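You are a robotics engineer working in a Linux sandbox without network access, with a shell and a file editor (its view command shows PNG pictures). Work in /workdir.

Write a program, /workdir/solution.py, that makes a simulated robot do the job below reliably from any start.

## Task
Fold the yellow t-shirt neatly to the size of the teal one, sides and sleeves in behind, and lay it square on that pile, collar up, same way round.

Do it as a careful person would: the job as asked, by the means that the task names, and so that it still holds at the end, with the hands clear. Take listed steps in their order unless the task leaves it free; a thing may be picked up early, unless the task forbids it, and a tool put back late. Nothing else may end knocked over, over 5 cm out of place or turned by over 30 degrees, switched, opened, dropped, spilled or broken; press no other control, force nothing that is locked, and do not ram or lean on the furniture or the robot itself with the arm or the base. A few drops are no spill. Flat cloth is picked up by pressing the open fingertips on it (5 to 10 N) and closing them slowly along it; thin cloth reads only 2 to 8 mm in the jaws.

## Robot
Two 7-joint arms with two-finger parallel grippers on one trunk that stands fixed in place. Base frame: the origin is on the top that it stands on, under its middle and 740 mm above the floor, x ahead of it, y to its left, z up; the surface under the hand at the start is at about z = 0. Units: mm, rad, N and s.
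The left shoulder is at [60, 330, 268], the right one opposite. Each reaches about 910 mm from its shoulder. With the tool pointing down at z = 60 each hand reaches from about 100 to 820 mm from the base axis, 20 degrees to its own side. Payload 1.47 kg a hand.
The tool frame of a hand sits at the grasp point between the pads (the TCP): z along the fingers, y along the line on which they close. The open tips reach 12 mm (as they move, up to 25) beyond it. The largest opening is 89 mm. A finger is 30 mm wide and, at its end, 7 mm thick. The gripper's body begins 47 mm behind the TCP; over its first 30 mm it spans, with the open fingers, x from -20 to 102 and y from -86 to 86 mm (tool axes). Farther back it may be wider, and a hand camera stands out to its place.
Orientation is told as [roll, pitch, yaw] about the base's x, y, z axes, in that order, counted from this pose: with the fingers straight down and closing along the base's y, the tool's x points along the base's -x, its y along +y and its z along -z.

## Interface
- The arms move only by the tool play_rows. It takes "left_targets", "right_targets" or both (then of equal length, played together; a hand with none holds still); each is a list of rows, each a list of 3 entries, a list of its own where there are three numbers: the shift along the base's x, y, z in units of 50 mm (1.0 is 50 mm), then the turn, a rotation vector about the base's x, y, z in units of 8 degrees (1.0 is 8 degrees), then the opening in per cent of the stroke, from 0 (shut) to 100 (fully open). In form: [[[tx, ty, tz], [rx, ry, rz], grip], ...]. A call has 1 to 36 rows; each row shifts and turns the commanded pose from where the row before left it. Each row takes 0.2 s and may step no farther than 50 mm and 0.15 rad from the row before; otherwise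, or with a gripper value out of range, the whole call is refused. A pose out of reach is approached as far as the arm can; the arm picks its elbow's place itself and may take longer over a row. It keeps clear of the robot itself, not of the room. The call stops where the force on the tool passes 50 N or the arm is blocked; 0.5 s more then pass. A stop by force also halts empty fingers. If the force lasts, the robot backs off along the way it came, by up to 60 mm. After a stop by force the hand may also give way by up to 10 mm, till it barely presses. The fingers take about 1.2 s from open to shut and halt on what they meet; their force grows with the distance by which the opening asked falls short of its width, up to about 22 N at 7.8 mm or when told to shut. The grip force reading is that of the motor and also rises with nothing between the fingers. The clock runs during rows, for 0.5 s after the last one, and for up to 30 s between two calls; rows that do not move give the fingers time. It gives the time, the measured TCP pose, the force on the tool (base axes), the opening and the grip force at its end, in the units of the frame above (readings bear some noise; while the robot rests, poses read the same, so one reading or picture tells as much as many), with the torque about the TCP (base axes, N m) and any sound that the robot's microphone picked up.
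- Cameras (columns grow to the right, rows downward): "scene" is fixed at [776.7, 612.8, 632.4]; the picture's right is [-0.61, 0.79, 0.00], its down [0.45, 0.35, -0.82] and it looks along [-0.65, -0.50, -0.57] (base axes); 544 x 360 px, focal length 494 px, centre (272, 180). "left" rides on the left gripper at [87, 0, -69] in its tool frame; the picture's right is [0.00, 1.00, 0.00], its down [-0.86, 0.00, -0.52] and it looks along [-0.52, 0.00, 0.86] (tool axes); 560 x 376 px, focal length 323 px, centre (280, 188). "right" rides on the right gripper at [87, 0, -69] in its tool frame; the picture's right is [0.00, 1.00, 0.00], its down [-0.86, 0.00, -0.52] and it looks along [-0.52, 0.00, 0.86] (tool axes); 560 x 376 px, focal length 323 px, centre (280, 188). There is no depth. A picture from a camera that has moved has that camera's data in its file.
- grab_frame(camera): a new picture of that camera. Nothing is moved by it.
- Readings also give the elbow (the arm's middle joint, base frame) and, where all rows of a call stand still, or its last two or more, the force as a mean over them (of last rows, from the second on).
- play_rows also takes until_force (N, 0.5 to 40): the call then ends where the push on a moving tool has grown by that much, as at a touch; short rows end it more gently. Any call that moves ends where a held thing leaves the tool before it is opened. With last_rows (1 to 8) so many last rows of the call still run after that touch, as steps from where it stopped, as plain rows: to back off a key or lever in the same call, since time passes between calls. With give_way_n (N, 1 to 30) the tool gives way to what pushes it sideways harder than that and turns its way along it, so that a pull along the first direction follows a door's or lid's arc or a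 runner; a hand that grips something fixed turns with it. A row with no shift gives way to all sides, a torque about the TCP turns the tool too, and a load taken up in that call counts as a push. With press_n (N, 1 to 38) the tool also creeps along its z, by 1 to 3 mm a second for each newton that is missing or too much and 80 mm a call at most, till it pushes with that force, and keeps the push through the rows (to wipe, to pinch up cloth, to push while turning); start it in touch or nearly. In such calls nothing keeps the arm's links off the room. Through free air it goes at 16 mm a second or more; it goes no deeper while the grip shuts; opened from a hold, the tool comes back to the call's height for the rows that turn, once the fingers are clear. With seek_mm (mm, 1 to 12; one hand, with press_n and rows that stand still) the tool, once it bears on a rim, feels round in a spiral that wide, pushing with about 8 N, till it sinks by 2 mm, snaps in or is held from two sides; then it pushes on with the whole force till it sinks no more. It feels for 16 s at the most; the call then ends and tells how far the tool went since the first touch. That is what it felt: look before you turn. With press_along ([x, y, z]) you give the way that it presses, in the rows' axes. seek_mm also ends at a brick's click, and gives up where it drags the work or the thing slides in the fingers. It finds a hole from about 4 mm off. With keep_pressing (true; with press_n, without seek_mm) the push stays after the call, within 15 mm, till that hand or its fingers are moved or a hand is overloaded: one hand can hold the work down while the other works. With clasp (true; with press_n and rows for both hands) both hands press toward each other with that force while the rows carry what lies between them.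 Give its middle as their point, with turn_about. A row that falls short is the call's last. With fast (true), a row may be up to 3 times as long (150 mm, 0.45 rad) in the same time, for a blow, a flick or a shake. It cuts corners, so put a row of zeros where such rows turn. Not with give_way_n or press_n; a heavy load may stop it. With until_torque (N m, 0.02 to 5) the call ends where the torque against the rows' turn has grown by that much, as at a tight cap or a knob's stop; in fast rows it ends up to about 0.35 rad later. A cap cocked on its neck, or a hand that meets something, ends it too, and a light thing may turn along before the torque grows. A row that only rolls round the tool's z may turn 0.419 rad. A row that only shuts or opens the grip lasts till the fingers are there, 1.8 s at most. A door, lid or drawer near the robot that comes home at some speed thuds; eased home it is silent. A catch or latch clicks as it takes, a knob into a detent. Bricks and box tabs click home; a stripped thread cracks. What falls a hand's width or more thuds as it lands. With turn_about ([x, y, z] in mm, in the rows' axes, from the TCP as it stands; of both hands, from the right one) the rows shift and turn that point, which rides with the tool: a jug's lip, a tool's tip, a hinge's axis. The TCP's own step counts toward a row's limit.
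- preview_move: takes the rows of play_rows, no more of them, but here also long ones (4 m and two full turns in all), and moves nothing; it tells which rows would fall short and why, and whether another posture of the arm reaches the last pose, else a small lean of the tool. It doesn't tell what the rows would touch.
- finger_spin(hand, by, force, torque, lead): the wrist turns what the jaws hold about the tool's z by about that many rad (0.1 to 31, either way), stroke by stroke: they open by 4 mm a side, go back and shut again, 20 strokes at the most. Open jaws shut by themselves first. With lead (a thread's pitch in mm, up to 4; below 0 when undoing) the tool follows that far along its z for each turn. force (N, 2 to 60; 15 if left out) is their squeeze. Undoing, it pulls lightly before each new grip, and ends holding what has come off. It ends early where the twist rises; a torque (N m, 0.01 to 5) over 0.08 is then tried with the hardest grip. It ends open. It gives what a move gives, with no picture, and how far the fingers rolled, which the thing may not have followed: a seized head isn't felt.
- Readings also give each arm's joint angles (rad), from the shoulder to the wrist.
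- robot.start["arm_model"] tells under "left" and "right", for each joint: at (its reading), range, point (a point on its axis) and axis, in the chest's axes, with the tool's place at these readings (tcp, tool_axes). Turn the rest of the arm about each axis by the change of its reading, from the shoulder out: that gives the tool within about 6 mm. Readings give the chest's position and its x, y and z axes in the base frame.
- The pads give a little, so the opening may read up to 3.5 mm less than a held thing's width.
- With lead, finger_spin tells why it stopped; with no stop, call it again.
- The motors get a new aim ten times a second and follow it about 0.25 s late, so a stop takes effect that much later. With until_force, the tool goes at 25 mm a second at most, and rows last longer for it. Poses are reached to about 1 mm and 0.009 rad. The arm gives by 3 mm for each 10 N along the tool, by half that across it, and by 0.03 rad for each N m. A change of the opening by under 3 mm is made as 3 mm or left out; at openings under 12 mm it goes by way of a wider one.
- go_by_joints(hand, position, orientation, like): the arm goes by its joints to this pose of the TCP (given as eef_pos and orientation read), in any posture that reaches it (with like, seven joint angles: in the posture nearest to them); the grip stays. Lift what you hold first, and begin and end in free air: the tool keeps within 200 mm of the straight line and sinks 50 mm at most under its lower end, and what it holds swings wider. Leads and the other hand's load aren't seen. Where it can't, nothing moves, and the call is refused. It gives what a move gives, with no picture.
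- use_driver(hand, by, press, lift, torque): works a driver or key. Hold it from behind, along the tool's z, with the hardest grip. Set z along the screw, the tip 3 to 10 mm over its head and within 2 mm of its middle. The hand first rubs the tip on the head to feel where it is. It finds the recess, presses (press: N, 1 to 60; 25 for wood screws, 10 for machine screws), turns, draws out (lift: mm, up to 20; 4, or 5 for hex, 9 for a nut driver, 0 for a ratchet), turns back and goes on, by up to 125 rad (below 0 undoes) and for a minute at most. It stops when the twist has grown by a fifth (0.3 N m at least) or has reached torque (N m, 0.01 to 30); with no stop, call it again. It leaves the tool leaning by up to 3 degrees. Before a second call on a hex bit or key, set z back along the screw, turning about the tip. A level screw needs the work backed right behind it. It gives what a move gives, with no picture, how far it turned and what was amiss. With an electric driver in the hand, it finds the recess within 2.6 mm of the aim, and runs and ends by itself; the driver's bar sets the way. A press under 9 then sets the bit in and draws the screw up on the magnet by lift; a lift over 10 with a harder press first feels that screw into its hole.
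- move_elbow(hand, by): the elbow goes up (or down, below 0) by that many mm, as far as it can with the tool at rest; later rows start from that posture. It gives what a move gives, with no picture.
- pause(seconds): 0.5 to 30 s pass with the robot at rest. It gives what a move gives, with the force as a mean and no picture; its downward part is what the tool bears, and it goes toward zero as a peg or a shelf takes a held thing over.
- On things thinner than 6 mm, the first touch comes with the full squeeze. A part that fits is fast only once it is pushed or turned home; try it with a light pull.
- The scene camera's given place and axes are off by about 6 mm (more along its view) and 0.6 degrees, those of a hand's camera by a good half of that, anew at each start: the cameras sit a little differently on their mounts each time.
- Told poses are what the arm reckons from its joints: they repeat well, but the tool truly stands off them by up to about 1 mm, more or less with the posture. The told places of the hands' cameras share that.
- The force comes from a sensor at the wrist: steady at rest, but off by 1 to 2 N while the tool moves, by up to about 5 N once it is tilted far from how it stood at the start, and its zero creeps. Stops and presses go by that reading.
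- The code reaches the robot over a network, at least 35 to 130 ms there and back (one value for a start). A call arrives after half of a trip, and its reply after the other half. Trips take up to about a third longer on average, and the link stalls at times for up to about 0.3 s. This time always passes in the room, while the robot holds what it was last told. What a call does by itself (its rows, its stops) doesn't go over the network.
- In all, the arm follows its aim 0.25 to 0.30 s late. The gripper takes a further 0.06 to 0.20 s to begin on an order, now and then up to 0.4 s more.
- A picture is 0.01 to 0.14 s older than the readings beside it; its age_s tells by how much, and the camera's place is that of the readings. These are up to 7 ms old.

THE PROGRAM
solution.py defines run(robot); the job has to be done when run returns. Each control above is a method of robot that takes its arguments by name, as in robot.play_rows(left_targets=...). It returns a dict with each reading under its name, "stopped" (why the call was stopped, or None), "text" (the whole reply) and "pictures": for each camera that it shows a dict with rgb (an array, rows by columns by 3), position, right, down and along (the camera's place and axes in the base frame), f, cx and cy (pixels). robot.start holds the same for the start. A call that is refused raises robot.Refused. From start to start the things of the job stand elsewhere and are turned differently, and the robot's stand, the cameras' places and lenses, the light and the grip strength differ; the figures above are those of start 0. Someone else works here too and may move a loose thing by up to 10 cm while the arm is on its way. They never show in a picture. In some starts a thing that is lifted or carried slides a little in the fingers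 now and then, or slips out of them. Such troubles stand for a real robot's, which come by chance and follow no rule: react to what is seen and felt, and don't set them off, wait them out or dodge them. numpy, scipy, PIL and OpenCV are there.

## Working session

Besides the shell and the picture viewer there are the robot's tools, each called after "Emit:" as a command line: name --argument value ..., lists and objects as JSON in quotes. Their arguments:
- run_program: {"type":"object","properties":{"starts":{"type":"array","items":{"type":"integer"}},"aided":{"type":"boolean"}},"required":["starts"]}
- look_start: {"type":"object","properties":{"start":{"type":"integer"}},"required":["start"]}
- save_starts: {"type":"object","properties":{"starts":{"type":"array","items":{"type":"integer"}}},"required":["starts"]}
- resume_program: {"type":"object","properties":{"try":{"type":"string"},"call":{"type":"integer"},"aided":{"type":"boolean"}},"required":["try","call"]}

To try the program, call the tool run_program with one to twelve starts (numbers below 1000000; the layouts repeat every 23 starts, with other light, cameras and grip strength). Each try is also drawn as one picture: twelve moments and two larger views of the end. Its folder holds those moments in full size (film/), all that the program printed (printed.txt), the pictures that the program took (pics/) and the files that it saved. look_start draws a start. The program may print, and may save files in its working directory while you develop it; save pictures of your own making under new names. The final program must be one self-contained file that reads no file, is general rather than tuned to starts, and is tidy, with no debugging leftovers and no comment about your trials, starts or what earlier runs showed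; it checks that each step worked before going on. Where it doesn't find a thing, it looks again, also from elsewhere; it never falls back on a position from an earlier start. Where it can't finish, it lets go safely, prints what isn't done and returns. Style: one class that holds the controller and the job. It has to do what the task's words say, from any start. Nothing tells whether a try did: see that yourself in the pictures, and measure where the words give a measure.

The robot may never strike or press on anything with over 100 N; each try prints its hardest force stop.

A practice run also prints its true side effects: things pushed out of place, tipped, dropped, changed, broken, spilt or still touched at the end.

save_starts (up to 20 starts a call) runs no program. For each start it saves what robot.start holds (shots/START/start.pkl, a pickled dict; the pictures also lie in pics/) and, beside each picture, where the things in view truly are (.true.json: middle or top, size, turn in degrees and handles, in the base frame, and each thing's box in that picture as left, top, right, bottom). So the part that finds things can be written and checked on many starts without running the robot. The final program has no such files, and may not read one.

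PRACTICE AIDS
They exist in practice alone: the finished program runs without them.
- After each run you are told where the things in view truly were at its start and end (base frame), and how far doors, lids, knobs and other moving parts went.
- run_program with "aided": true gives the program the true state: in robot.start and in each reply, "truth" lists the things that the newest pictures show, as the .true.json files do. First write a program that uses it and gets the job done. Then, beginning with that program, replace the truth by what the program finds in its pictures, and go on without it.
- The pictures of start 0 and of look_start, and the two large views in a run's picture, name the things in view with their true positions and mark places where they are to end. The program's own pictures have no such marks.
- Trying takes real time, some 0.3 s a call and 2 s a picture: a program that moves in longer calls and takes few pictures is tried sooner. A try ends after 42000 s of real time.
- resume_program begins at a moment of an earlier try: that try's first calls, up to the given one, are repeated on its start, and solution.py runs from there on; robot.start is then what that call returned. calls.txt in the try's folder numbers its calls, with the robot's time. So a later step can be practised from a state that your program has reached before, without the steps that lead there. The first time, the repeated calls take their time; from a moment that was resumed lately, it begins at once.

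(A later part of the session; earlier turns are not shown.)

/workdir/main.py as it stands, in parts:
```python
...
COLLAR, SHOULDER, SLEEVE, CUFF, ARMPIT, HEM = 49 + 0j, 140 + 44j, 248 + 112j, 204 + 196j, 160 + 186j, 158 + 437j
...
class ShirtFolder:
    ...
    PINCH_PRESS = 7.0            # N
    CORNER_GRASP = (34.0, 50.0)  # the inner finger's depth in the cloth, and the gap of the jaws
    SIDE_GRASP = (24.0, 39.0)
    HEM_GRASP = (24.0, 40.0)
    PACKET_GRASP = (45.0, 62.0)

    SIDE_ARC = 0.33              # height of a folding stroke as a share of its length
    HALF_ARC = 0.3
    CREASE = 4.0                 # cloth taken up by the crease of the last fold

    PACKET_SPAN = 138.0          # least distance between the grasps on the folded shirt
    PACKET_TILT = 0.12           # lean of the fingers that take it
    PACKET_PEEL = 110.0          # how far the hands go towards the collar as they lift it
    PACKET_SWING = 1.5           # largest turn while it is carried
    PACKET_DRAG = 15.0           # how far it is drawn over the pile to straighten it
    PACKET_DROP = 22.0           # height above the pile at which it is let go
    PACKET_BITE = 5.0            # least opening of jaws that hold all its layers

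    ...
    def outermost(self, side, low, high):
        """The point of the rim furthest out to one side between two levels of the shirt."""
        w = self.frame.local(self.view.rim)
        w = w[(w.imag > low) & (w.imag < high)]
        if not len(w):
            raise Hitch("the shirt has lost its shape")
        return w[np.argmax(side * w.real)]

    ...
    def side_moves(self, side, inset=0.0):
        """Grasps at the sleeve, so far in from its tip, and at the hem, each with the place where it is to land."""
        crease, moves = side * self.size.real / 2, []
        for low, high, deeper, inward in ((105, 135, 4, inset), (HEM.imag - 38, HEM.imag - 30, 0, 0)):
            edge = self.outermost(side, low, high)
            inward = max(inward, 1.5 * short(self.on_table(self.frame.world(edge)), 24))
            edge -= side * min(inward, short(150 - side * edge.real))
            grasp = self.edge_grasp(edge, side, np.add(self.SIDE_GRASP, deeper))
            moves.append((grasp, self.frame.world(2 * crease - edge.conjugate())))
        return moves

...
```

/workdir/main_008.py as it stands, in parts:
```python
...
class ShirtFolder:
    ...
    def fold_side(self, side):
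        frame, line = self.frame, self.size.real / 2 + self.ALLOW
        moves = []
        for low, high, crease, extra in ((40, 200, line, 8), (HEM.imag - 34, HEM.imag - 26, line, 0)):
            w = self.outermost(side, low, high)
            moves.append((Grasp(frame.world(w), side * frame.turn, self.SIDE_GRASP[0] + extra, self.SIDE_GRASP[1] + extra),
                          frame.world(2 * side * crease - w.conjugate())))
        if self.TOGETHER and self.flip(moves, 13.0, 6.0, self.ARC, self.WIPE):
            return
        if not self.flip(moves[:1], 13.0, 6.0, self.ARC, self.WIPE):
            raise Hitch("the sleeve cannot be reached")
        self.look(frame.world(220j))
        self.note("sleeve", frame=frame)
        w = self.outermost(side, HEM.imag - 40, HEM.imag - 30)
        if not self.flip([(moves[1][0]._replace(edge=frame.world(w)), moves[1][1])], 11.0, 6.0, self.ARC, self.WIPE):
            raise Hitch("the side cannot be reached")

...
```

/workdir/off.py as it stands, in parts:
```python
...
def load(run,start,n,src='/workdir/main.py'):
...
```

```bash
cd /workdir && cat /tmp/tops.py; cat /tmp/nn.py; cat /tmp/b.py; cat devtail.py; ls runs | tail -20
```

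```text
import sys,glob,re,cv2,numpy as np
run=sys.argv[1]; starts=sys.argv[2:]
ims=[]
for s in starts:
    d=f'/workdir/runs/{run}_start{s}'
    L=open(d+'/log.txt').read()
    m=re.findall(r'NOTE (\d+) pile',L)
    if not m: continue
    z=np.load(f'{d}/view{int(m[-1]):02d}.npz'); o,t,size=z['pile']
    u,v=np.meshgrid(np.arange(-140,140,.75),np.arange(-160,160,.75)); w=o+t*(-u*-1+1j*v)
    k=(w-(-200-900j))/2
    im=cv2.remap(z['rgb'],k.imag.astype(np.float32),k.real.astype(np.float32),cv2.INTER_CUBIC)[...,::-1].copy()
    cv2.rectangle(im,(int((140-94.5)/.75),int((160-114.5)/.75)),(int((140+94.5)/.75),int((160+114.5)/.75)),(255,0,0),1)
    cv2.putText(im,s,(5,20),0,.7,(255,255,255),2); ims.append(im)
ims+=[ims[0]*0]*(-len(ims)%4)
cv2.imwrite('/tmp/s.png',np.vstack([np.hstack(ims[i:i+4]) for i in range(0,len(ims),4)]))
import cv2,numpy as np,sys
ims=[]
for a in sys.argv[1:]:
    run,s,ns=a.split(':')
    for n in ns.split(','):
        im=cv2.imread(f'/workdir/runs/{run}_start{s}/note{int(n):02d}.png')
        im=cv2.resize(im,(320,320),interpolation=cv2.INTER_AREA); cv2.putText(im,s+'/'+n,(5,312),0,.6,(255,255,255),2); ims.append(im)
ims+=[ims[0]*0]*(-len(ims)%5)
cv2.imwrite('/tmp/s.png',np.vstack([np.hstack(ims[i:i+5]) for i in range(0,len(ims),5)]))
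import glob,re,numpy as np,cv2
rows=[]
for d in sorted(glob.glob('/workdir/runs/023_*')):
    L=[l for l in open(d+'/log.txt') if l.startswith('NOTE')]
    def fr(l):
        f=re.search(r' at \(?(\S+?)\)? (\S+)$',l.strip()); return complex(f[1]),np.exp(1j*np.radians(float(f[2])))/1j
    out=[]
    k=max(i for i,l in enumerate(L) if l.split()[2]=='spread'); o,t=fr(L[k])
    for l in L[k+1:]:
        n,kind=int(l.split()[1]),l.split()[2]
        if kind not in('fold','pile'): continue
        z=np.load(f'{d}/view{n:02d}.npz')
        if kind=='pile':
            po,pt,_=z['pile']; w=(z['rim']-po)/pt; w=-w.real+1j*(w.imag+114); bands=((35,110),(150,210))
        else:
            w=(z['rim']-o)/t; nf=len(re.search(r'folds=\[(.*?)\]',l)[1].split(','))
            bands=((70,130),(170,210)) if nf==3 else ((70,130),(190,240),(320,360))
        ext=lambda s:[round(float((s*w.real[(w.imag>a)&(w.imag<b)]).max())) for a,b in bands]
        out.append((kind[0],ext(1),ext(-1)))
    print(d[-3:],' '.join(f"{k}{a}{b if i else ''}".replace(' ','') for i,(k,a,b) in enumerate(out)))
ims=[]
for d in sorted(glob.glob('/workdir/runs/023_*')):
    p=sorted(glob.glob(d+'/pics/*_left.png')+glob.glob(d+'/pics/*_right.png'),key=lambda p:int(p.split('/')[-1].split('_')[0]))[-1]
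    im=cv2.imread(p)[:300,80:480].copy(); cv2.putText(im,d[-3:],(5,20),0,.7,(255,255,255),2); ims.append(im)
cv2.imwrite('/tmp/s.png',np.vstack([np.hstack(ims[i:i+4]) for i in range(0,12,4)]))


# ---------------------------------------------------------------- development only
import os, sys, time, traceback
VARIANT = {}


class Spy:
    q = {}
    teal = None
    white = None

    def __init__(self, robot, log):
        self.robot, self.log, self.start, self.Refused, self.t0, self.truth, self.n = robot, log, robot.start, robot.Refused, time.time(), None, 0

    def __getattr__(self, name):
        def call(**kw):
            self.n += 1
            who = "/".join(f.name for f in traceback.extract_stack()[-7:-1] if f.name not in ("run", "play", "move", "<module>", "_one", "<dictcomp>", "<listcomp>"))[-50:]
            try:
                r = getattr(self.robot, name)(**kw)
            except self.Refused as e:
                self.log(f"  #{self.n} {name} {who} REFUSED {e}")
                raise
            for t in r.get("truth") or []:
                if "yellow" in t["name"]:
                    self.truth = {k: v for k, v in t.items() if k not in ("box", "name")}
                elif "teal" in t["name"]:
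                    self.teal = (t["centre"], t["yaw"])
                elif "white" in t["name"]:
                    self.white = (t["centre"], t["yaw"])
            if name == "go_by_joints":
                self.log(f"  #{self.n} [{time.time() - self.t0:.0f}|{r['time']:.1f}] joints {kw['hand']} {np.round(self.q.get(kw['hand'], 0), 1).tolist()} -> {np.round(r[kw['hand'] + '_joint angles'], 1).tolist()} {r['stopped']}")
            elif name == "preview_move":
                if "fall short" in r["text"]:
                    self.log(f"  #{self.n} preview {who}: {r['text'][:200]}")
            elif name != "grab_frame":
                rows = len(kw.get("left_targets") or kw.get("right_targets") or [])
                hands = [h for h in HANDS if h + "_targets" in kw]
                self.log(f"  #{self.n} [{time.time() - self.t0:.0f}|{r['time']:.1f}] {who} n={rows} " + " ".join(
                    f"{h[0].upper()}{np.round(r[h + '_eef_pos']).astype(int).tolist()} F{np.round(r[h + '_contact_force']).astype(int).tolist()} w{r[h + '_gripper_width']}/{r[h + '_grasp_force']:.0f}" for h in hands)
                    + (" STOP " + r["stopped"][:110] if r["stopped"] else "") + (" TEXT " + r["text"][:330].replace("\n", " ") if "short" in r["text"] or "ended" in r["text"] else ""))
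                self.text = r["text"]
            self.q = {h: r.get(h + '_joint angles', 0) for h in HANDS} if 'left_joint angles' in r else self.q
            return r
        return call


class Dev(ShirtFolder):
    count = 0
    FORCE = 0
    CAP = 12500
    shots = []

    def picture(self, hand, level=0.0):
        self.last = super().picture(hand, level)
        return self.last

    def interpret(self, pictures):
        view = super().interpret(pictures)
        self.shots = [(v, p) for v, p in self.shots if v is self.view] + [(view, pictures)]
        return view

    def snap(self, tag):
        shot = self.robot.grab_frame(camera="scene")["pictures"]["scene"]
        cv2.imwrite(f"scene{self.robot.n:03d}_{tag}.jpg", np.asarray(shot["rgb"], np.uint8)[..., ::-1], [1, 92])

    def move(self, paths, *a, **k):
        if time.time() - self.robot.t0 > self.CAP:
            raise TimeoutError
        super().move(paths, *a, **k)
        if self.holding:
            self.snap("held")

    def release(self, tabs):
        super().release(tabs)
        self.snap("free")

    def let_go(self):
        self.note("hitch " + str(sys.exc_info()[1]))
        super().let_go()

    def spread(self):
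        if len(self.ends) == 1:
            rim = self.view.rim
            tail = rim[np.argmax(np.abs(rim - self.ends[0]))]
            head = rim[np.argmax(np.abs(rim - tail) - np.abs(rim - self.ends[0]) / 2)]
            self.note("drawn", score=abs(head - tail), ends=[head, tail])
        else:
            score, frame = self.recognise(self.ends)
            hems, sleeves = ([score > 330 and bool(self.landmark(frame, flank(w, s), self.ends)) for s in (1, -1)] for w in (HEM, SLEEVE))
            self.note("spread", score=score, hems=hems, sleeves=sleeves, front=score > 330 and self.front_shows(frame), misfit=self.match(frame, [])[0] if score > 330 else np.inf, frame=frame, ends=self.ends)
        return super().spread()

    def inspect(self):
        had = self.folds
        super().inspect()
        if had:
            self.note("fold", had=had, folds=self.folds, misfit=self.match(self.frame, self.folds or had)[0], frame=self.frame, box=np.ptp(xy(self.frame.local(self.view.rim)), axis=0))

    def flaw(self, top):
        w, half = xy(self.pile.local(top.rim)), xy(self.size) / 2
        self.note("pile", low=w.min(axis=0) + half, high=w.max(axis=0) - half, printed=self.pile.local(top.printed.mean()), size=top.size, turn=np.degrees(np.angle(top.frame.turn / self.pile.turn)),
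                  fill=paint(top.rim).sum() * CELL ** 2 / top.size.real / top.size.imag, frame=self.pile, flaw=super().flaw(top))
        return super().flaw(top) + 100 * (self.refolds < self.FORCE)

    def bring_home(self):
        try:
            super().bring_home()
        finally:
            if self.stacked:
                self.note("end", frame=self.pile, home=[self.home.origin, np.degrees(np.angle(-self.home.turn))])

    def plan_stack(self):
        plan = super().plan_stack()
        self.log("  stackplan", plan and {h: [(complex(np.round(p.at)), round(float(p.height)), p.lean and round(abs(p.lean), 2)) for p in path] for h, path in plan.carry.items()},
                 "hang/length", np.round(self.packet_grasps()[1:]), "truth", self.robot.truth)
        return plan

    def plan_legs(self, room, goal):
        t = time.time()
        cost, hand, via = super().plan_legs(room, goal)
        show = lambda f: f"{np.round(f.origin)}/{np.degrees(np.angle(-f.turn)):.0f}"
        self.log(f"  legs {show(self.pile)} -> {show(goal)} cost {cost:.0f} via {hand} {show(via)} {time.time() - t:.1f}s")
        return cost, hand, via

    def find_pile(self):
        found = super().find_pile()
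        self.log(f"  pile {np.round(self.pile.origin)} yaw {np.degrees(np.angle(-self.pile.turn)):.0f} size {np.round(self.size)} true {self.robot.teal} white {self.robot.white} found {found}")
        return found

    def survey(self):
        at = super().survey()
        self.log(f"  edges {[(round(np.degrees(np.angle(n))), float(d)) for n, d in self.edges]}")
        return at

    def top_shirt(self, at):
        top = super().top_shirt(at)
        if self.stacked:
            self.view = self.shots[-1][0]
            t = self.robot.truth
            if t and self.robot.teal:
                f = Frame(complex(*self.robot.teal[0][:2]), -np.exp(1j * np.radians(self.robot.teal[1])))
                L = lambda p: complex(np.round(f.local(complex(*p[:2]))))
                self.log("TRUTH corners", [L(p) for p in t["corners"]], "own", [(L(p), p[2]) for p in t["own_corners"]], "neck", L(t["neck"]), t["neck"][2], "top", t["top_z"], "open", t["lies_open"])
        return top

    def take(self, plan, *a):
        errors = super().take(plan, *a)
        self.log("  took", {h: (complex(np.round(errors[h] / g.out)), round(abs(g.edge - self.base[h])), round(float(g.depth))) for h, g in plan.grasps.items()})
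        return errors

    def push_pile(self, *a):
        done = super().push_pile(*a)
        self.log('  push', done, a[0], np.round(a[1].origin[[0, -1]]), np.round(np.degrees(np.angle(-a[1].turn[[0, -1]]))))
        if done:
            self.snap("pushed")
        return done

    def lay_out(self, p, *a):
        self.log(f"  plan span {p.span:.0f} cost {p.cost:.0f} at {p.frame.origin} way {np.degrees(np.angle(1j * p.frame.turn)):.0f} side {p.side} swap {p.swap}")
        return super().lay_out(p, *a)

    def note(self, what, **facts):
        self.count += 1
        frame = facts.pop("frame", None)
        self.log(f"NOTE {self.count} {what} " + " ".join(f"{k}={np.round(np.array(v) * 1.0, 2).tolist() if v is not None and not isinstance(v, str) else v}" for k, v in facts.items())
                 + (f" at {np.round(frame.origin)} {np.degrees(np.angle(1j * frame.turn)):.0f}" if frame else "") + (f"\n  truth {self.robot.truth}" if self.robot.truth else ""))
        view = self.view
        if view is None or view.rim is None:
            return
        self.pictures = next(p for v, p in self.shots if v is view)
        im = (sum(p[0] * p[1][..., None] for p in self.pictures) / np.maximum(sum(1 * p[1] for p in self.pictures), 1)[..., None]).clip(0, 255).astype(np.uint8)
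        np.savez_compressed(f"view{self.count:02d}.npz", rgb=im * morph(view.cloth, cv2.MORPH_DILATE, 80)[..., None], seen=view.seen, cloth=view.cloth, ink=view.ink, rim=view.rim, ends=np.array(facts.get("ends") or []),
                            edges=np.array(self.edges), pile=np.array([*self.pile, self.size]))
        r, c = cells(view.rim.mean())
        im = cv2.resize(im, None, fx=2, fy=2, interpolation=cv2.INTER_CUBIC)
        def dots(z, colour, size=0):
            for i, j in zip(*cells(z)):
                cv2.circle(im, (2 * int(j), 2 * int(i)), size, colour, -1)
        dots(view.rim, (255, 255, 255))
        if frame and what not in ("pile", "end"):
            dots(frame.world(trace(PATTERN, 8.0)), (0, 0, 255), 1)
        if facts.get("ends"):
            dots(np.array(facts["ends"]), (255, 0, 255), 4)
        im = np.pad(im, ((320, 320), (320, 320), (0, 0)))[2 * r:2 * r + 640, 2 * c:2 * c + 640].copy()
        cv2.putText(im, f"{self.count} {what} {facts.get('score', 0):.0f}", (5, 25), 0, 0.9, (255, 0, 0), 2)
        cv2.imwrite(f"note{self.count:02d}.png", im[..., ::-1])


def run(robot):
    file = open("log.txt", "w")
    log = lambda *a: print(*a, file=file, flush=True)
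    job = Dev(Spy(robot, log))
    job.log = log
    digits = os.getcwd().split("start")[-1].split("_")[0]
    start = int(digits) if digits.isdigit() else None
    for k, v in VARIANT.get(start, VARIANT.get("all", {})).items():
        setattr(job, k, v)
        log("variant", k, v)
    try:
        job.run()
    except Exception as e:
        log(traceback.format_exc())
        job.note("end")
        print("EXC", repr(e)[:100])
021_start73
021_start96
022_start27
022_start349
022_start353
022_start354
022_start358
022_start50
023_start368
023_start370
023_start372
023_start374
023_start376
023_start378
023_start380
023_start382
023_start384
023_start386
023_start388
023_start390
run 017 launched (unaided, dev build) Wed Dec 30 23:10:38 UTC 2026
run 017 done: 8/12 finished clean; 330,334,338,341(forced) hit dev CAP
run 018 launched (unaided dev, CAP 14000) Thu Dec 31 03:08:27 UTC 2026
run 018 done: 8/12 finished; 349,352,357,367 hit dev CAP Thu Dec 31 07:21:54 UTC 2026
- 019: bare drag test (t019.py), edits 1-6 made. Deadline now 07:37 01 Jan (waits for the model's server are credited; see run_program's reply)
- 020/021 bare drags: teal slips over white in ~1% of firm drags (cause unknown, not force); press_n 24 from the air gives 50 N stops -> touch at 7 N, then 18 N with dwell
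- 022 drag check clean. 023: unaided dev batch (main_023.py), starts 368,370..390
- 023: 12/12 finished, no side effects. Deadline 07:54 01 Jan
```

```bash
cd /workdir && python3 /tmp/b.py; grep -h "NOTE.* pile" runs/023_*/log.txt | cut -c1-220; python3 /tmp/tops.py 023 368 370 372 374 376 378 380 382 384 386 388 390
```

```text
368 f[75,82,88] f[95,88,85][88,97,104] f[95,90][97,104] p[100,96][104,100]
370 f[93,91,84] f[99,95,89][86,92,94] f[106,96][96,101] p[96,95][103,95]
372 f[86,92,92] f[115,104,93][87,92,95] f[113,107][92,91] p[105,99][101,95]
374 f[76,86,94] f[68,78,86][243,174,167] f[98,96,92][83,93,104] f[112,100][87,91] p[102,100][108,94]
376 f[81,82,76] f[89,84,80][108,112,129] f[89,88][116,117] p[90,96][113,105]
378 f[92,88,90] f[116,104,94][76,86,92] f[120,112][88,100] p[94,94][118,111]
380 f[86,89,93] f[120,112,100][73,83,89] f[112,104][77,82] p[95,95][101,92]
382 f[91,92,88] f[109,100,86][79,93,102] f[115,104][80,94] p[97,97][99,94]
384 f[99,97,94] f[125,116,104][58,72,82] f[125,123][62,71] p[97,98][101,96]
386 f[90,93,97] f[119,108,96][55,71,88] f[130,121][58,65] p[92,87][93,89]
388 f[88,87,87] f[130,114,98][53,72,87] f[127,114][62,72] p[96,90][94,90]
390 f[93,92,97] f[104,96,93][77,85,92] f[110,105][84,81] p[98,94][104,96]
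NOTE 14 pile low=[-5.86, -1.2] high=[9.86, 3.18] printed=(-11.61+60.22j) size=(204+233.4j) turn=-0.0 fill=0.92 flaw=13.72 at (458+224j) 0
NOTE 13 pile low=[-1.91, -3.21] high=[9.91, 3.1] printed=(2.92+60.04j) size=(198+231.98j) turn=0.0 fill=0.91 flaw=9.82 at (406+227j) 180
NOTE 10 pile low=[-12.31, -11.81] high=[7.64, -4.52] printed=(-8.14+48.5j) size=(206.07+234.86j) turn=0.16 fill=0.91 flaw=17.95 at (370+261j) 180
NOTE 17 pile low=[-6.82, -10.81] high=[12.5, 2.62] printed=(0.33+47.25j) size=(208.57+242.77j) turn=3.45 fill=0.9 flaw=17.32 at (383+272j) 0
NOTE 9 pile low=[-2.46, -9.93] high=[18.01, 1.36] printed=(-5.97+49.95j) size=(203.66+244.74j) turn=2.82 fill=0.91 flaw=18.47 at (346+286j) -179
NOTE 9 pile low=[-1.04, -2.11] high=[22.38, 13.48] printed=(4.87+67.85j) size=(212.21+246.97j) turn=4.65 fill=0.9 flaw=21.42 at (440+236j) 0
NOTE 16 pile low=[-1.82, -1.15] high=[7.82, 2.66] printed=(2.06+52.17j) size=(197.23+227.57j) turn=3.2 fill=0.93 flaw=7.65 at (438+239j) 0
NOTE 19 pile low=[-3.19, -2.31] high=[5.71, 4.71] printed=(-3.44+58.2j) size=(195.05+230.62j) turn=1.43 fill=0.93 flaw=6.9 at (423+267j) 0
NOTE 14 pile low=[-4.3, 2.21] high=[7.26, 1.13] printed=(9.52+58.19j) size=(198+223.52j) turn=1.31 fill=0.91 flaw=9.56 at (440+246j) -1
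NOTE 11 pile low=[1.81, -7.85] high=[-0.07, -2.81] printed=(2.18+44.5j) size=(184.4+231.24j) turn=-1.93 fill=0.94 flaw=6.85 at (484-184j) 10
NOTE 11 pile low=[-3.75, 2.98] high=[0.99, 8.53] printed=(-10.88+58.2j) size=(190+229.56j) turn=1.28 fill=0.92 flaw=10.88 at (463-223j) -1
NOTE 19 pile low=[-6.0, -6.67] high=[12.0, 5.33] printed=(-4.87+49.06j) size=(201.92+236.62j) turn=0.76 fill=0.92 flaw=16.0 at (380-246j) 0
```

View /tmp/s.png

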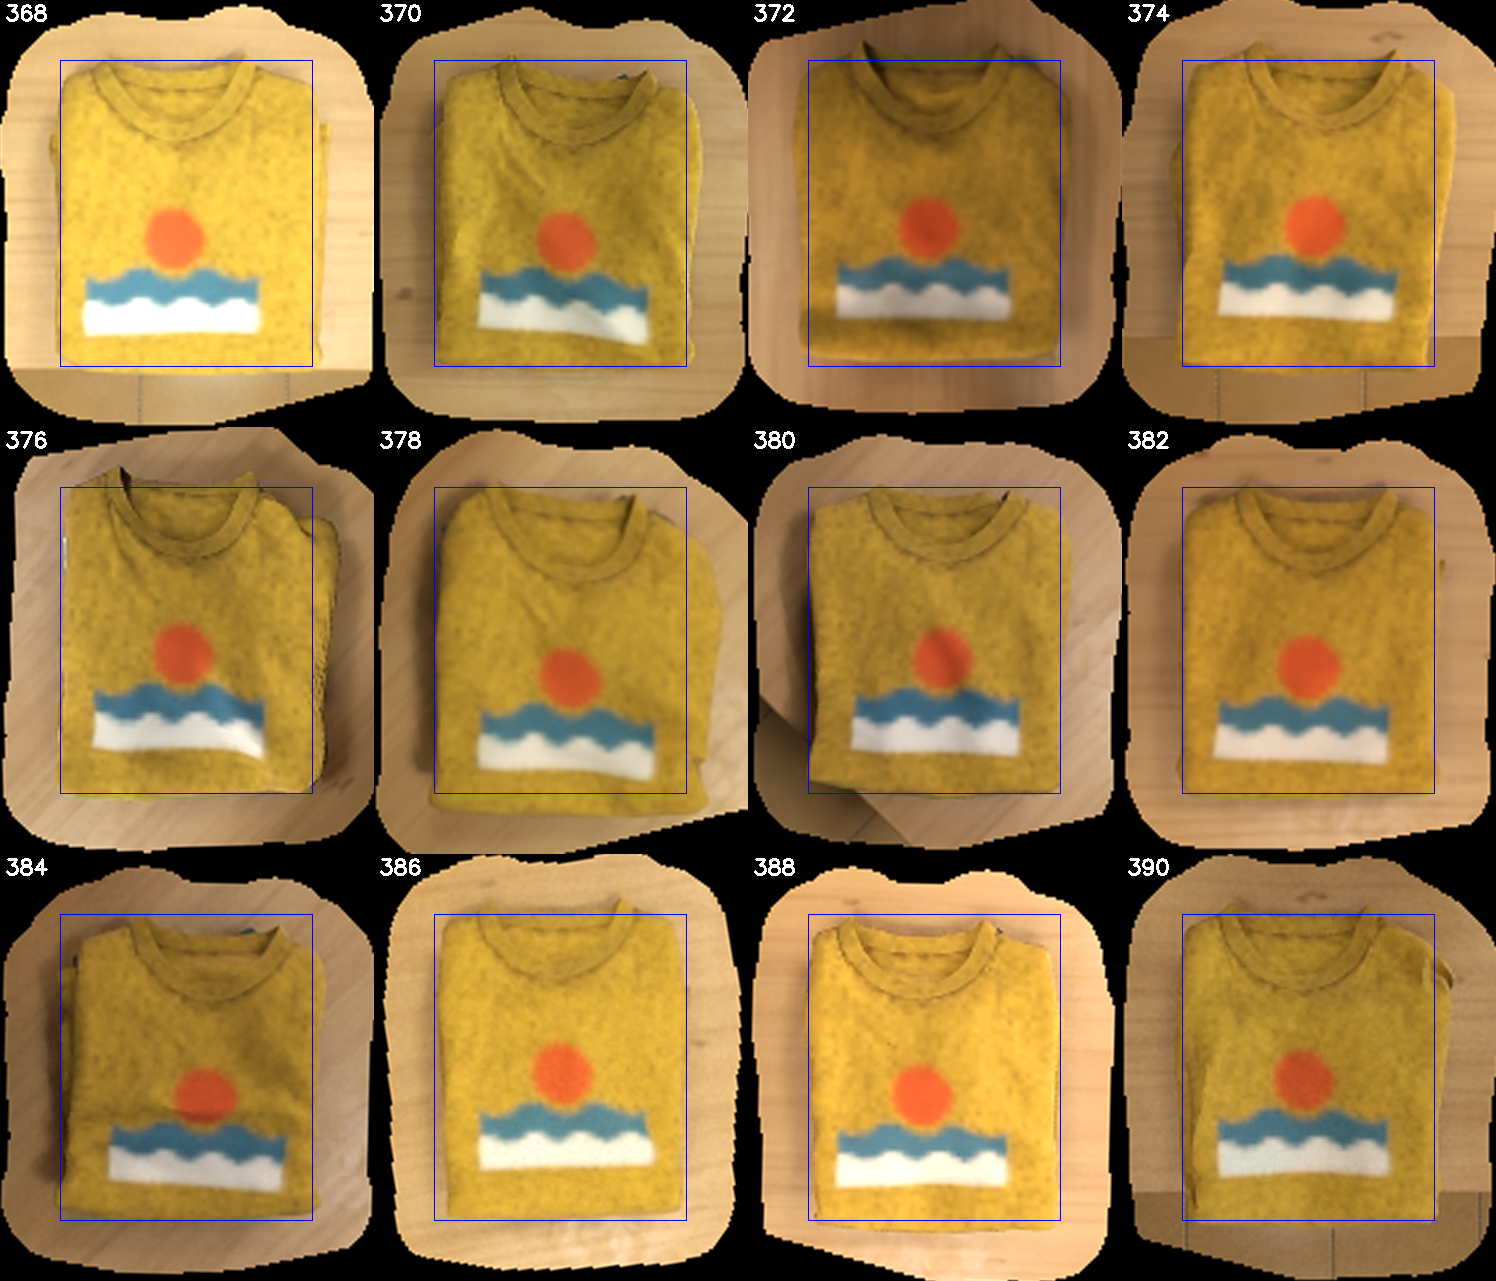

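```bash
cd /workdir && grep -B5 -A6 "hitch the left hand fell short" runs/023_start374/log.txt runs/023_start390/log.txt | cut -c1-420; python3 - <<'E'
import pickle,glob
p=sorted(glob.glob('/workdir/shots/*/start.pkl'))[0]
s=pickle.load(open(p,'rb')); print(p,[s['arm_model'][h]['point'][0] for h in ('left','right')])
E
```

```text
runs/023_start374/log.txt-  took {'left': ((-2-4j), 318, 34), 'right': ((7+4j), 429, 34)}
runs/023_start374/log.txt-  #106 [3095|170.0] lay_by_hem/lay_out/lay_out n=36 L[496, 143, 273] F[0, -1, 0] w3.1/28 R[498, -142, 272] F[0, 1, 0] w3.1/28
runs/023_start374/log.txt-  #107 [3243|174.9] lay_by_hem/lay_out/lay_out n=13 L[148, 141, 30] F[2, -1, 2] w3.1/28 R[150, -141, 30] F[1, 0, 3] w3.1/28
runs/023_start374/log.txt-  #109 [3289|176.6] lay_out/release/release n=2 L[148, 142, 29] F[0, 0, 0] w30.0/0 R[150, -141, 29] F[0, 0, 1] w30.0/0
runs/023_start374/log.txt-  #110 [3310|177.3] lay_out/release/release n=5 L[148, 142, 29] F[0, 0, 0] w30.0/0 R[148, -141, 29] F[0, 0, 0] w30.4/0 TEXT time: 177.3 left_eef_pos: [148.5, 141.7, 28.8] left_orientation: [-0.003, -0.002, -2.356] left_contact_force: [0.3, -0.5, 0.0] left_moment: [0.09, 0.07, 0.01] left_gripper_width: 30.0 left_grasp_force: 0.0 left_joint angles: [0.866, -0.471, 0.443, 3.149, 0.454, 0.468, 1
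runs/023_start374/log.txt:NOTE 5 hitch the left hand fell short 
runs/023_start374/log.txt-  #111 [3350|179.0] let_go/let_go n=3 L[148, 142, 29] F[0, 0, 0] w45.2/0 R[148, -141, 29] F[0, 0, 0] w45.2/0
runs/023_start374/log.txt-  #112 [3375|180.2] let_go/let_go n=3 L[148, 142, 29] F[0, 0, 0] w45.2/0 R[148, -141, 29] F[0, 0, 0] w45.2/0
runs/023_start374/log.txt-  #113 [3394|181.3] let_go/let_go/park n=3 L[149, 142, 149] F[1, 0, 0] w45.2/0 R[147, -141, 148] F[0, 0, 0] w45.2/0
runs/023_start374/log.txt-  #115 [3411|187.6] let_go/let_go/park n=28 L[257, 566, 324] F[1, 0, 0] w88.9/0 R[259, -568, 324] F[0, 0, 0] w88.5/0
runs/023_start374/log.txt-  #116 [3416|189.5] joints left [0.2, -0.8, -0.7, 2.3, -0.5, 1.6, 0.5] -> [-0.9, -0.6, 0.0, 2.3, -0.0, 1.4, 0.0] None
runs/023_start374/log.txt-  #118 [3421|191.5] top_shirt/top_shirt/fly n=7 L[211, 727, 352] F[1, 0, 1] w88.9/0 R[260, -568, 324] F[0, 0, 0] w88.5/0
--
runs/023_start374/log.txt-  took {'left': ((3-2j), 418, 34), 'right': ((5+4j), 606, 34)}
runs/023_start374/log.txt-  #215 [6723|366.4] lay_by_hem/lay_out/lay_out n=36 L[317, 139, 90] F[1, 0, 0] w2.3/28 R[319, -142, 90] F[0, 0, 0] w2.3/11
runs/023_start374/log.txt-  #216 [6799|369.5] lay_by_hem/lay_out/lay_out n=7 L[148, 139, 28] F[1, 0, 2] w2.3/28 R[150, -141, 28] F[1, 0, 4] w2.3/11
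runs/023_start374/log.txt-  #218 [6845|370.9] lay_out/release/release n=2 L[147, 139, 28] F[0, 0, 4] w29.6/0 R[148, -142, 27] F[0, 0, 3] w29.6/0
runs/023_start374/log.txt-  #219 [6877|372.4] lay_out/release/release n=5 L[132, 139, 28] F[1, 0, 1] w29.6/0 R[145, -142, 28] F[0, 0, 2] w29.6/1 TEXT time: 372.4 left_eef_pos: [131.9, 138.7, 28.3] left_orientation: [0.007, -0.002, 0.784] left_contact_force: [1.1, -0.2, 0.6] left_moment: [0.03, 0.09, 0.02] left_gripper_width: 29.6 left_grasp_force: 0.2 left_joint angles: [1.435, -0.48, -0.389, 3.161, -0.4, 0.468, -0.9
runs/023_start374/log.txt:NOTE 10 hitch the left hand fell short 
runs/023_start374/log.txt-  #220 [6910|374.0] let_go/let_go n=3 L[132, 139, 28] F[0, 0, 0] w44.5/0 R[144, -142, 27] F[0, 0, 1] w44.9/0
runs/023_start374/log.txt-  #221 [6936|375.2] let_go/let_go n=3 L[132, 139, 28] F[0, 0, 0] w44.5/0 R[144, -142, 27] F[0, 0, 1] w44.9/0
runs/023_start374/log.txt-  #222 [6955|376.4] let_go/let_go/park n=3 L[132, 139, 149] F[1, 0, 0] w44.5/0 R[144, -143, 149] F[0, 1, 0] w44.9/0
runs/023_start374/log.txt-  #224 [6971|382.6] let_go/let_go/park n=28 L[258, 568, 325] F[1, 0, 0] w88.9/0 R[260, -566, 324] F[0, 0, 0] w88.9/0
runs/023_start374/log.txt-  #225 [6977|384.5] joints left [0.1, -0.8, -0.6, 2.3, -0.4, 1.6, 0.5] -> [-0.9, -0.6, -0.0, 2.3, -0.0, 1.4, 0.0] None
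runs/023_start374/log.txt-  #227 [6982|386.5] top_shirt/top_shirt/fly n=7 L[211, 726, 353] F[1, 0, 0] w88.9/0 R[259, -568, 325] F[0, 0, 0] w88.9/0
--
runs/023_start390/log.txt-  took {'left': ((-4-1j), 387, 34), 'right': ((1+1j), 597, 34)}
runs/023_start390/log.txt-  #392 [8644|699.2] lay_by_hem/lay_out/lay_out n=36 L[293, 141, 82] F[0, 0, 0] w3.1/12 R[294, -142, 82] F[1, -1, 0] w2.4/25
runs/023_start390/log.txt-  #393 [8692|702.1] lay_by_hem/lay_out/lay_out n=6 L[147, 140, 28] F[0, -1, 2] w3.1/13 R[149, -140, 28] F[2, 0, 3] w2.4/25
runs/023_start390/log.txt-  #395 [8722|703.9] lay_out/release/release n=2 L[147, 140, 28] F[-1, 0, 0] w30.0/0 R[148, -142, 27] F[0, -1, 3] w30.5/0
runs/023_start390/log.txt-  #396 [8749|705.4] lay_out/release/release n=5 L[132, 140, 30] F[-1, 0, 0] w30.0/0 R[142, -142, 27] F[1, 0, 2] w30.5/0 TEXT time: 705.4 left_eef_pos: [131.9, 140.1, 29.5] left_orientation: [0.0, -0.003, 0.784] left_contact_force: [-0.7, 0.0, -0.2] left_moment: [0.0, -0.12, 0.0] left_gripper_width: 30.0 left_grasp_force: 0.0 left_joint angles: [1.503, -0.51, -0.508, 3.161, -0.531, 0.494, -0.
runs/023_start390/log.txt:NOTE 14 hitch the left hand fell short 
runs/023_start390/log.txt-  #397 [8776|707.1] let_go/let_go n=3 L[132, 140, 30] F[0, 0, 0] w45.1/0 R[142, -142, 27] F[0, -1, 0] w44.4/0
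runs/023_start390/log.txt-  #398 [8796|708.4] let_go/let_go n=3 L[132, 140, 30] F[0, 0, 0] w45.1/0 R[142, -142, 27] F[0, -1, 0] w44.4/0
runs/023_start390/log.txt-  #399 [8815|709.7] let_go/let_go/park n=3 L[131, 141, 148] F[-1, 0, 0] w45.1/0 R[142, -142, 148] F[0, -1, -1] w44.4/0
runs/023_start390/log.txt-  #401 [8829|715.6] let_go/let_go/park n=25 L[259, 568, 323] F[0, 0, 0] w88.8/0 R[260, -567, 324] F[1, -1, 0] w88.3/0
runs/023_start390/log.txt-  #402 [8834|717.6] joints left [0.2, -0.8, -0.7, 2.3, -0.5, 1.6, 0.5] -> [-0.9, -0.6, 0.0, 2.3, 0.0, 1.4, 0.0] None
runs/023_start390/log.txt-  #404 [8839|719.8] top_shirt/top_shirt/fly n=7 L[260, 568, 324] F[0, 0, 0] w88.8/0 R[241, -534, 352] F[1, 0, -1] w88.3/0
/workdir/shots/0/start.pkl [[60.0, 330.0, 0.0], [60.0, -330.0, 0.0]]
```

```bash
cd /workdir && python3 - <<'E'
s=open('main.py').read()
old='''        crease, moves = side * self.size.real / 2, []
        for low, high, deeper, inward in ((105, 135, 4, inset), (HEM.imag - 38, HEM.imag - 30, 0, 0)):
            edge = self.outermost(side, low, high)
'''
new='''        moves = []
        for level, band, deeper, inward, tuck in ((105, 30, 4, inset, self.SLEEVE_TUCK), (HEM.imag - 38, 8, 0, 0, 0)):
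            edge, crease = self.outermost(side, level, level + band), side * (self.size.real / 2 - tuck)
'''
assert old in s
s=s.replace(old,new)
old='''    CREASE = 4.0                 # cloth taken up by the crease of the last fold
'''
new='''    SLEEVE_TUCK = 3.0            # how much further in a side is creased where the sleeve makes it thick
'''+old
assert old in s
s=s.replace(old,new)
open('main.py','w').write(s)
E
awk 'length>120' main.py; python3 -m pyflakes main.py 2>&1 | head; diff main.py main_023.py; cat mi.sh; time (W=170 ./mi.sh "range(23)" "" 2>&1 | tail -30)
```

```text
python3.13: No module named pyflakes
234d233
<     SLEEVE_TUCK = 3.0            # how much further in a side is creased where the sleeve makes it thick
1158,1160c1157,1159
<         moves = []
<         for level, band, deeper, inward, tuck in ((105, 30, 4, inset, self.SLEEVE_TUCK), (HEM.imag - 38, 8, 0, 0, 0)):
<             edge, crease = self.outermost(side, level, level + band), side * (self.size.real / 2 - tuck)
---
>         crease, moves = side * self.size.real / 2, []
>         for low, high, deeper, inward in ((105, 135, 4, inset), (HEM.imag - 38, HEM.imag - 30, 0, 0)):
>             edge = self.outermost(side, low, high)
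#!/bin/bash
export OMP_NUM_THREADS=1 OPENBLAS_NUM_THREADS=1
cat /workdir/main.py /workdir/devtail.py > /workdir/dev.py; cd /workdir/sim && python3 ideal.py "$@" 2>&1 | cut -c1-${W:-300}
0 L0 OK   t=420 act=0 prev=62 wall=17 {'off': [7, 1], 'edges': [-4.0, 4.0, -10.0, -5.0], 'neck': [-3, 1], 'top': 58, 'red': 1799, 'fill': 0.9, 'ops': 'dLLLLfffxS'} | The 
1 L1 OK   t=468 act=0 prev=70 wall=20 {'off': [4, -1], 'edges': [2.0, 4.0, -9.0, -1.0], 'neck': [3, 2], 'top': 58, 'red': 1800, 'fill': 0.9, 'ops': 'dLLLLfffxS'} | The ye
3 L3 OK   t=453 act=0 prev=68 wall=20 {'off': [6, 1], 'edges': [-2.0, 2.0, -4.0, 3.0], 'neck': [0, 6], 'top': 58, 'red': 1793, 'fill': 0.9, 'ops': 'dLLLfffxS'} | The yell
2 L2 OK   t=557 act=0 prev=86 wall=23 {'off': [4, -1], 'edges': [-11.0, 9.0, -1.0, 4.0], 'neck': [-8, 11], 'top': 58, 'red': 1798, 'fill': 0.87, 'ops': 'ddLLLLfffxS'} | T
4 L4 OK   t=421 act=0 prev=64 wall=19 {'off': [12, -11], 'edges': [-8.0, 9.0, 3.0, 5.0], 'neck': [18, 17], 'top': 58, 'red': 1799, 'fill': 0.88, 'ops': 'dLLLfffxS'} | The
5 L5 OK   t=474 act=0 prev=70 wall=20 {'off': [5, 6], 'edges': [-13.0, 7.0, -7.0, 2.0], 'neck': [-22, 6], 'top': 58, 'red': 1799, 'fill': 0.85, 'ops': 'ddLLLLfffxS'} | Th
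6 L6 OK   t=442 act=0 prev=65 wall=19 {'off': [3, -1], 'edges': [2.0, 7.0, -17.0, -12.0], 'neck': [-1, -6], 'top': 58, 'red': 1805, 'fill': 0.91, 'ops': 'ddLLLLfffxS'} | 
7 L7 OK   t=453 act=0 prev=69 wall=19 {'off': [4, 0], 'edges': [2.0, 5.0, -3.0, 1.0], 'neck': [16, 10], 'top': 58, 'red': 1800, 'fill': 0.9, 'ops': 'dLLLfffxS'} | The yel
8 L8 OK   t=437 act=0 prev=67 wall=19 {'off': [3, 2], 'edges': [-8.0, 1.0, -5.0, -2.0], 'neck': [0, 5], 'top': 58, 'red': 1793, 'fill': 0.9, 'ops': 'ddLLLfffxS'} | The ye
9 L9 OK   t=505 act=0 prev=75 wall=23 {'off': [16, -1], 'edges': [-5.0, 6.0, -12.0, -7.0], 'neck': [-4, -2], 'top': 58, 'red': 1801, 'fill': 0.89, 'ops': 'ddLLLLfffxS'} |
10 L10 OK   t=410 act=0 prev=63 wall=16 {'off': [6, 0], 'edges': [-5.0, -3.0, -6.0, -1.0], 'neck': [-12, 5], 'top': 58, 'red': 1800, 'fill': 0.9, 'ops': 'dLLLLfffxS'} | T
11 L11 OK   t=450 act=0 prev=65 wall=17 {'off': [10, 0], 'edges': [-3.0, 9.0, 2.0, -1.0], 'neck': [17, 14], 'top': 58, 'red': 1799, 'fill': 0.91, 'ops': 'ddLLLLfffxS'} | 
12 L12 FAIL t=396 act=0 prev=63 wall=17 {'off': [2, 3], 'edges': [-1.0, 18.0, -5.0, 8.0], 'neck': [28, 10], 'top': 58, 'red': 1796, 'fill': 0.84, 'ops': 'dLLLfffxS'} | Th
13 L13 OK   t=409 act=0 prev=62 wall=15 {'off': [3, 1], 'edges': [-11.0, 3.0, -4.0, 2.0], 'neck': [-12, 8], 'top': 58, 'red': 1800, 'fill': 0.88, 'ops': 'ddLLLfffxS'} | T
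14 L14 OK   t=476 act=0 prev=74 wall=18 {'off': [15, 0], 'edges': [-13.0, 0.0, -10.0, 4.0], 'neck': [-24, 3], 'top': 58, 'red': 1798, 'fill': 0.88, 'ops': 'ddLLLfffxS'} |
15 L15 OK   t=395 act=0 prev=58 wall=15 {'off': [4, 1], 'edges': [1.0, 2.0, -12.0, -7.0], 'neck': [6, -1], 'top': 58, 'red': 1793, 'fill': 0.91, 'ops': 'dLLLLfffxS'} | Th
16 L16 OK   t=464 act=0 prev=70 wall=19 {'off': [1, -1], 'edges': [-2.0, 5.0, 1.0, 8.0], 'neck': [-1, 11], 'top': 58, 'red': 1797, 'fill': 0.9, 'ops': 'ddLLLLfffxS'} | Th
17 L17 OK   t=505 act=0 prev=76 wall=23 {'off': [8, 0], 'edges': [-10.0, -8.0, -11.0, 3.0], 'neck': [-17, 0], 'top': 58, 'red': 1798, 'fill': 0.9, 'ops': 'ddLLLfffxS'} | 
18 L18 OK   t=447 act=0 prev=68 wall=18 {'off': [9, -8], 'edges': [-12.0, -2.0, -14.0, -5.0], 'neck': [-4, -3], 'top': 58, 'red': 1799, 'fill': 0.89, 'ops': 'dLLLfffxS'} 
19 L19 OK   t=456 act=0 prev=69 wall=19 {'off': [13, 0], 'edges': [3.0, 8.0, -11.0, -0.0], 'neck': [14, 2], 'top': 58, 'red': 1800, 'fill': 0.89, 'ops': 'ddLLLfffxS'} | T
20 L20 OK   t=489 act=0 prev=76 wall=19 {'off': [4, 4], 'edges': [-3.0, -4.0, -5.0, 0.0], 'neck': [-5, 5], 'top': 58, 'red': 1793, 'fill': 0.92, 'ops': 'ddLLLfffxS'} | Th
21 L21 OK   t=434 act=0 prev=65 wall=18 {'off': [5, 6], 'edges': [-2.0, 8.0, 3.0, 9.0], 'neck': [6, 17], 'top': 58, 'red': 1798, 'fill': 0.88, 'ops': 'dLLLLfffxS'} | The 
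22 L22 OK   t=543 act=0 prev=111 wall=21 {'off': [6, 0], 'edges': [1.0, 7.0, 15.0, 10.0], 'neck': [0, 25], 'top': 58, 'red': 1798, 'fill': 0.91, 'ops': 'ddLLLLfffxS'} | T
real	3m46.739s
user	6m56.035s
sys	0m3.575s
```

```bash
cd /workdir && grep "NOTE" /tmp/mock/start12/log.txt | cut -c1-230; cat /tmp/mock/start12/printed.txt 2>/dev/null | tail -3; cp main.py main_024.py; cp main_023.py main.py; W=200 ./mi.sh "[12,5,14,4]" ""; cp main_024.py main.py; grep -n "neck\|normal(\|uniform(" sim/ideal.py | cut -c1-220
```

```text
NOTE 1 spread score=-2524.0 hems=[0.0, 0.0] sleeves=[0.0, 0.0] front=0.0 misfit=inf ends=[] at (118-334j) 85
NOTE 2 drawn score=487.34 ends=[(495.09+286.36j), (367.37-183.95j)]
NOTE 3 spread score=792.0 hems=[0.0, 1.0] sleeves=[1.0, 1.0] front=0.0 misfit=178.11 ends=[(433.4+325j), (196.7-85j)] at (580+126j) -173
NOTE 4 spread score=956.0 hems=[1.0, 1.0] sleeves=[1.0, 1.0] front=0.0 misfit=82.18 ends=[(697.6+84.9j), (352.4-204.8j)] at (606-157j) 128
NOTE 5 spread score=1400.0 hems=[1.0, 1.0] sleeves=[1.0, 0.0] front=0.0 misfit=3.2 ends=[(165+141.1j), (165-141.1j)] at (591-5j) 179
NOTE 6 fold had=[1.0] folds=[1.0] misfit=6.45 box=[331.02, 441.45] at (591-12j) 178
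NOTE 7 fold had=[1.0, -1.0] folds=[1.0, -1.0] misfit=7.71 box=[185.46, 435.61] at (581-4j) 179
NOTE 8 fold had=[1.0, -1.0, 0.0] folds=[1.0, -1.0, 0.0] misfit=13.57 box=[203.45, 230.63] at (579-19j) 176
NOTE 9 hitch the fingers caught only the outer layers 
NOTE 10 fold had=[1.0, -1.0, 0.0] folds=[1.0, -1.0, 0.0] misfit=13.43 box=[203.33, 230.96] at (579-19j) 176
NOTE 11 pile low=[-18.39, -3.73] high=[-2.23, 8.13] printed=(-10.35+61.54j) size=(202.43+235.43j) turn=-4.01 fill=0.9 flaw=17.39 at (474+224j) -11
NOTE 12 end home=[(388.6+165.19j), (48.5+0j)] at (390+166j) -38
Trying again: the fingers caught only the outer layers.
The yellow shirt lies folded on the pile.
12 L12 OK   t=396 act=0 prev=63 wall=18 {'off': [3, 2], 'edges': [-2.0, 13.0, -4.0, 8.0], 'neck': [22, 10], 'top': 58, 'red': 1800, 'fill': 0.87, 'ops': 'dLLLfffxS'} | The yellow shirt lies folded on 
5 L5 OK   t=474 act=0 prev=70 wall=20 {'off': [10, -1], 'edges': [-10.0, 5.0, -6.0, 1.0], 'neck': [-18, 6], 'top': 58, 'red': 1800, 'fill': 0.87, 'ops': 'ddLLLLfffxS'} | The yellow shirt lies folded o
14 L14 OK   t=476 act=0 prev=74 wall=18 {'off': [16, 0], 'edges': [-15.0, 2.0, -10.0, 3.0], 'neck': [-23, 2], 'top': 58, 'red': 1799, 'fill': 0.88, 'ops': 'ddLLLfffxS'} | The yellow shirt lies folded 
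4 L4 OK   t=426 act=0 prev=64 wall=19 {'off': [14, -11], 'edges': [-10.0, 8.0, 5.0, 5.0], 'neck': [15, 18], 'top': 58, 'red': 1797, 'fill': 0.89, 'ops': 'dLLLfffxS'} | The yellow shirt lies folded on 
32:        n = lambda k: k * s.noise * complex(*s.rng.normal(0, 1, 2))
43:            s.Z = b[0] + way * (w + 22); s.H = 4 + s.rng.uniform(0, 8, len(w))
```

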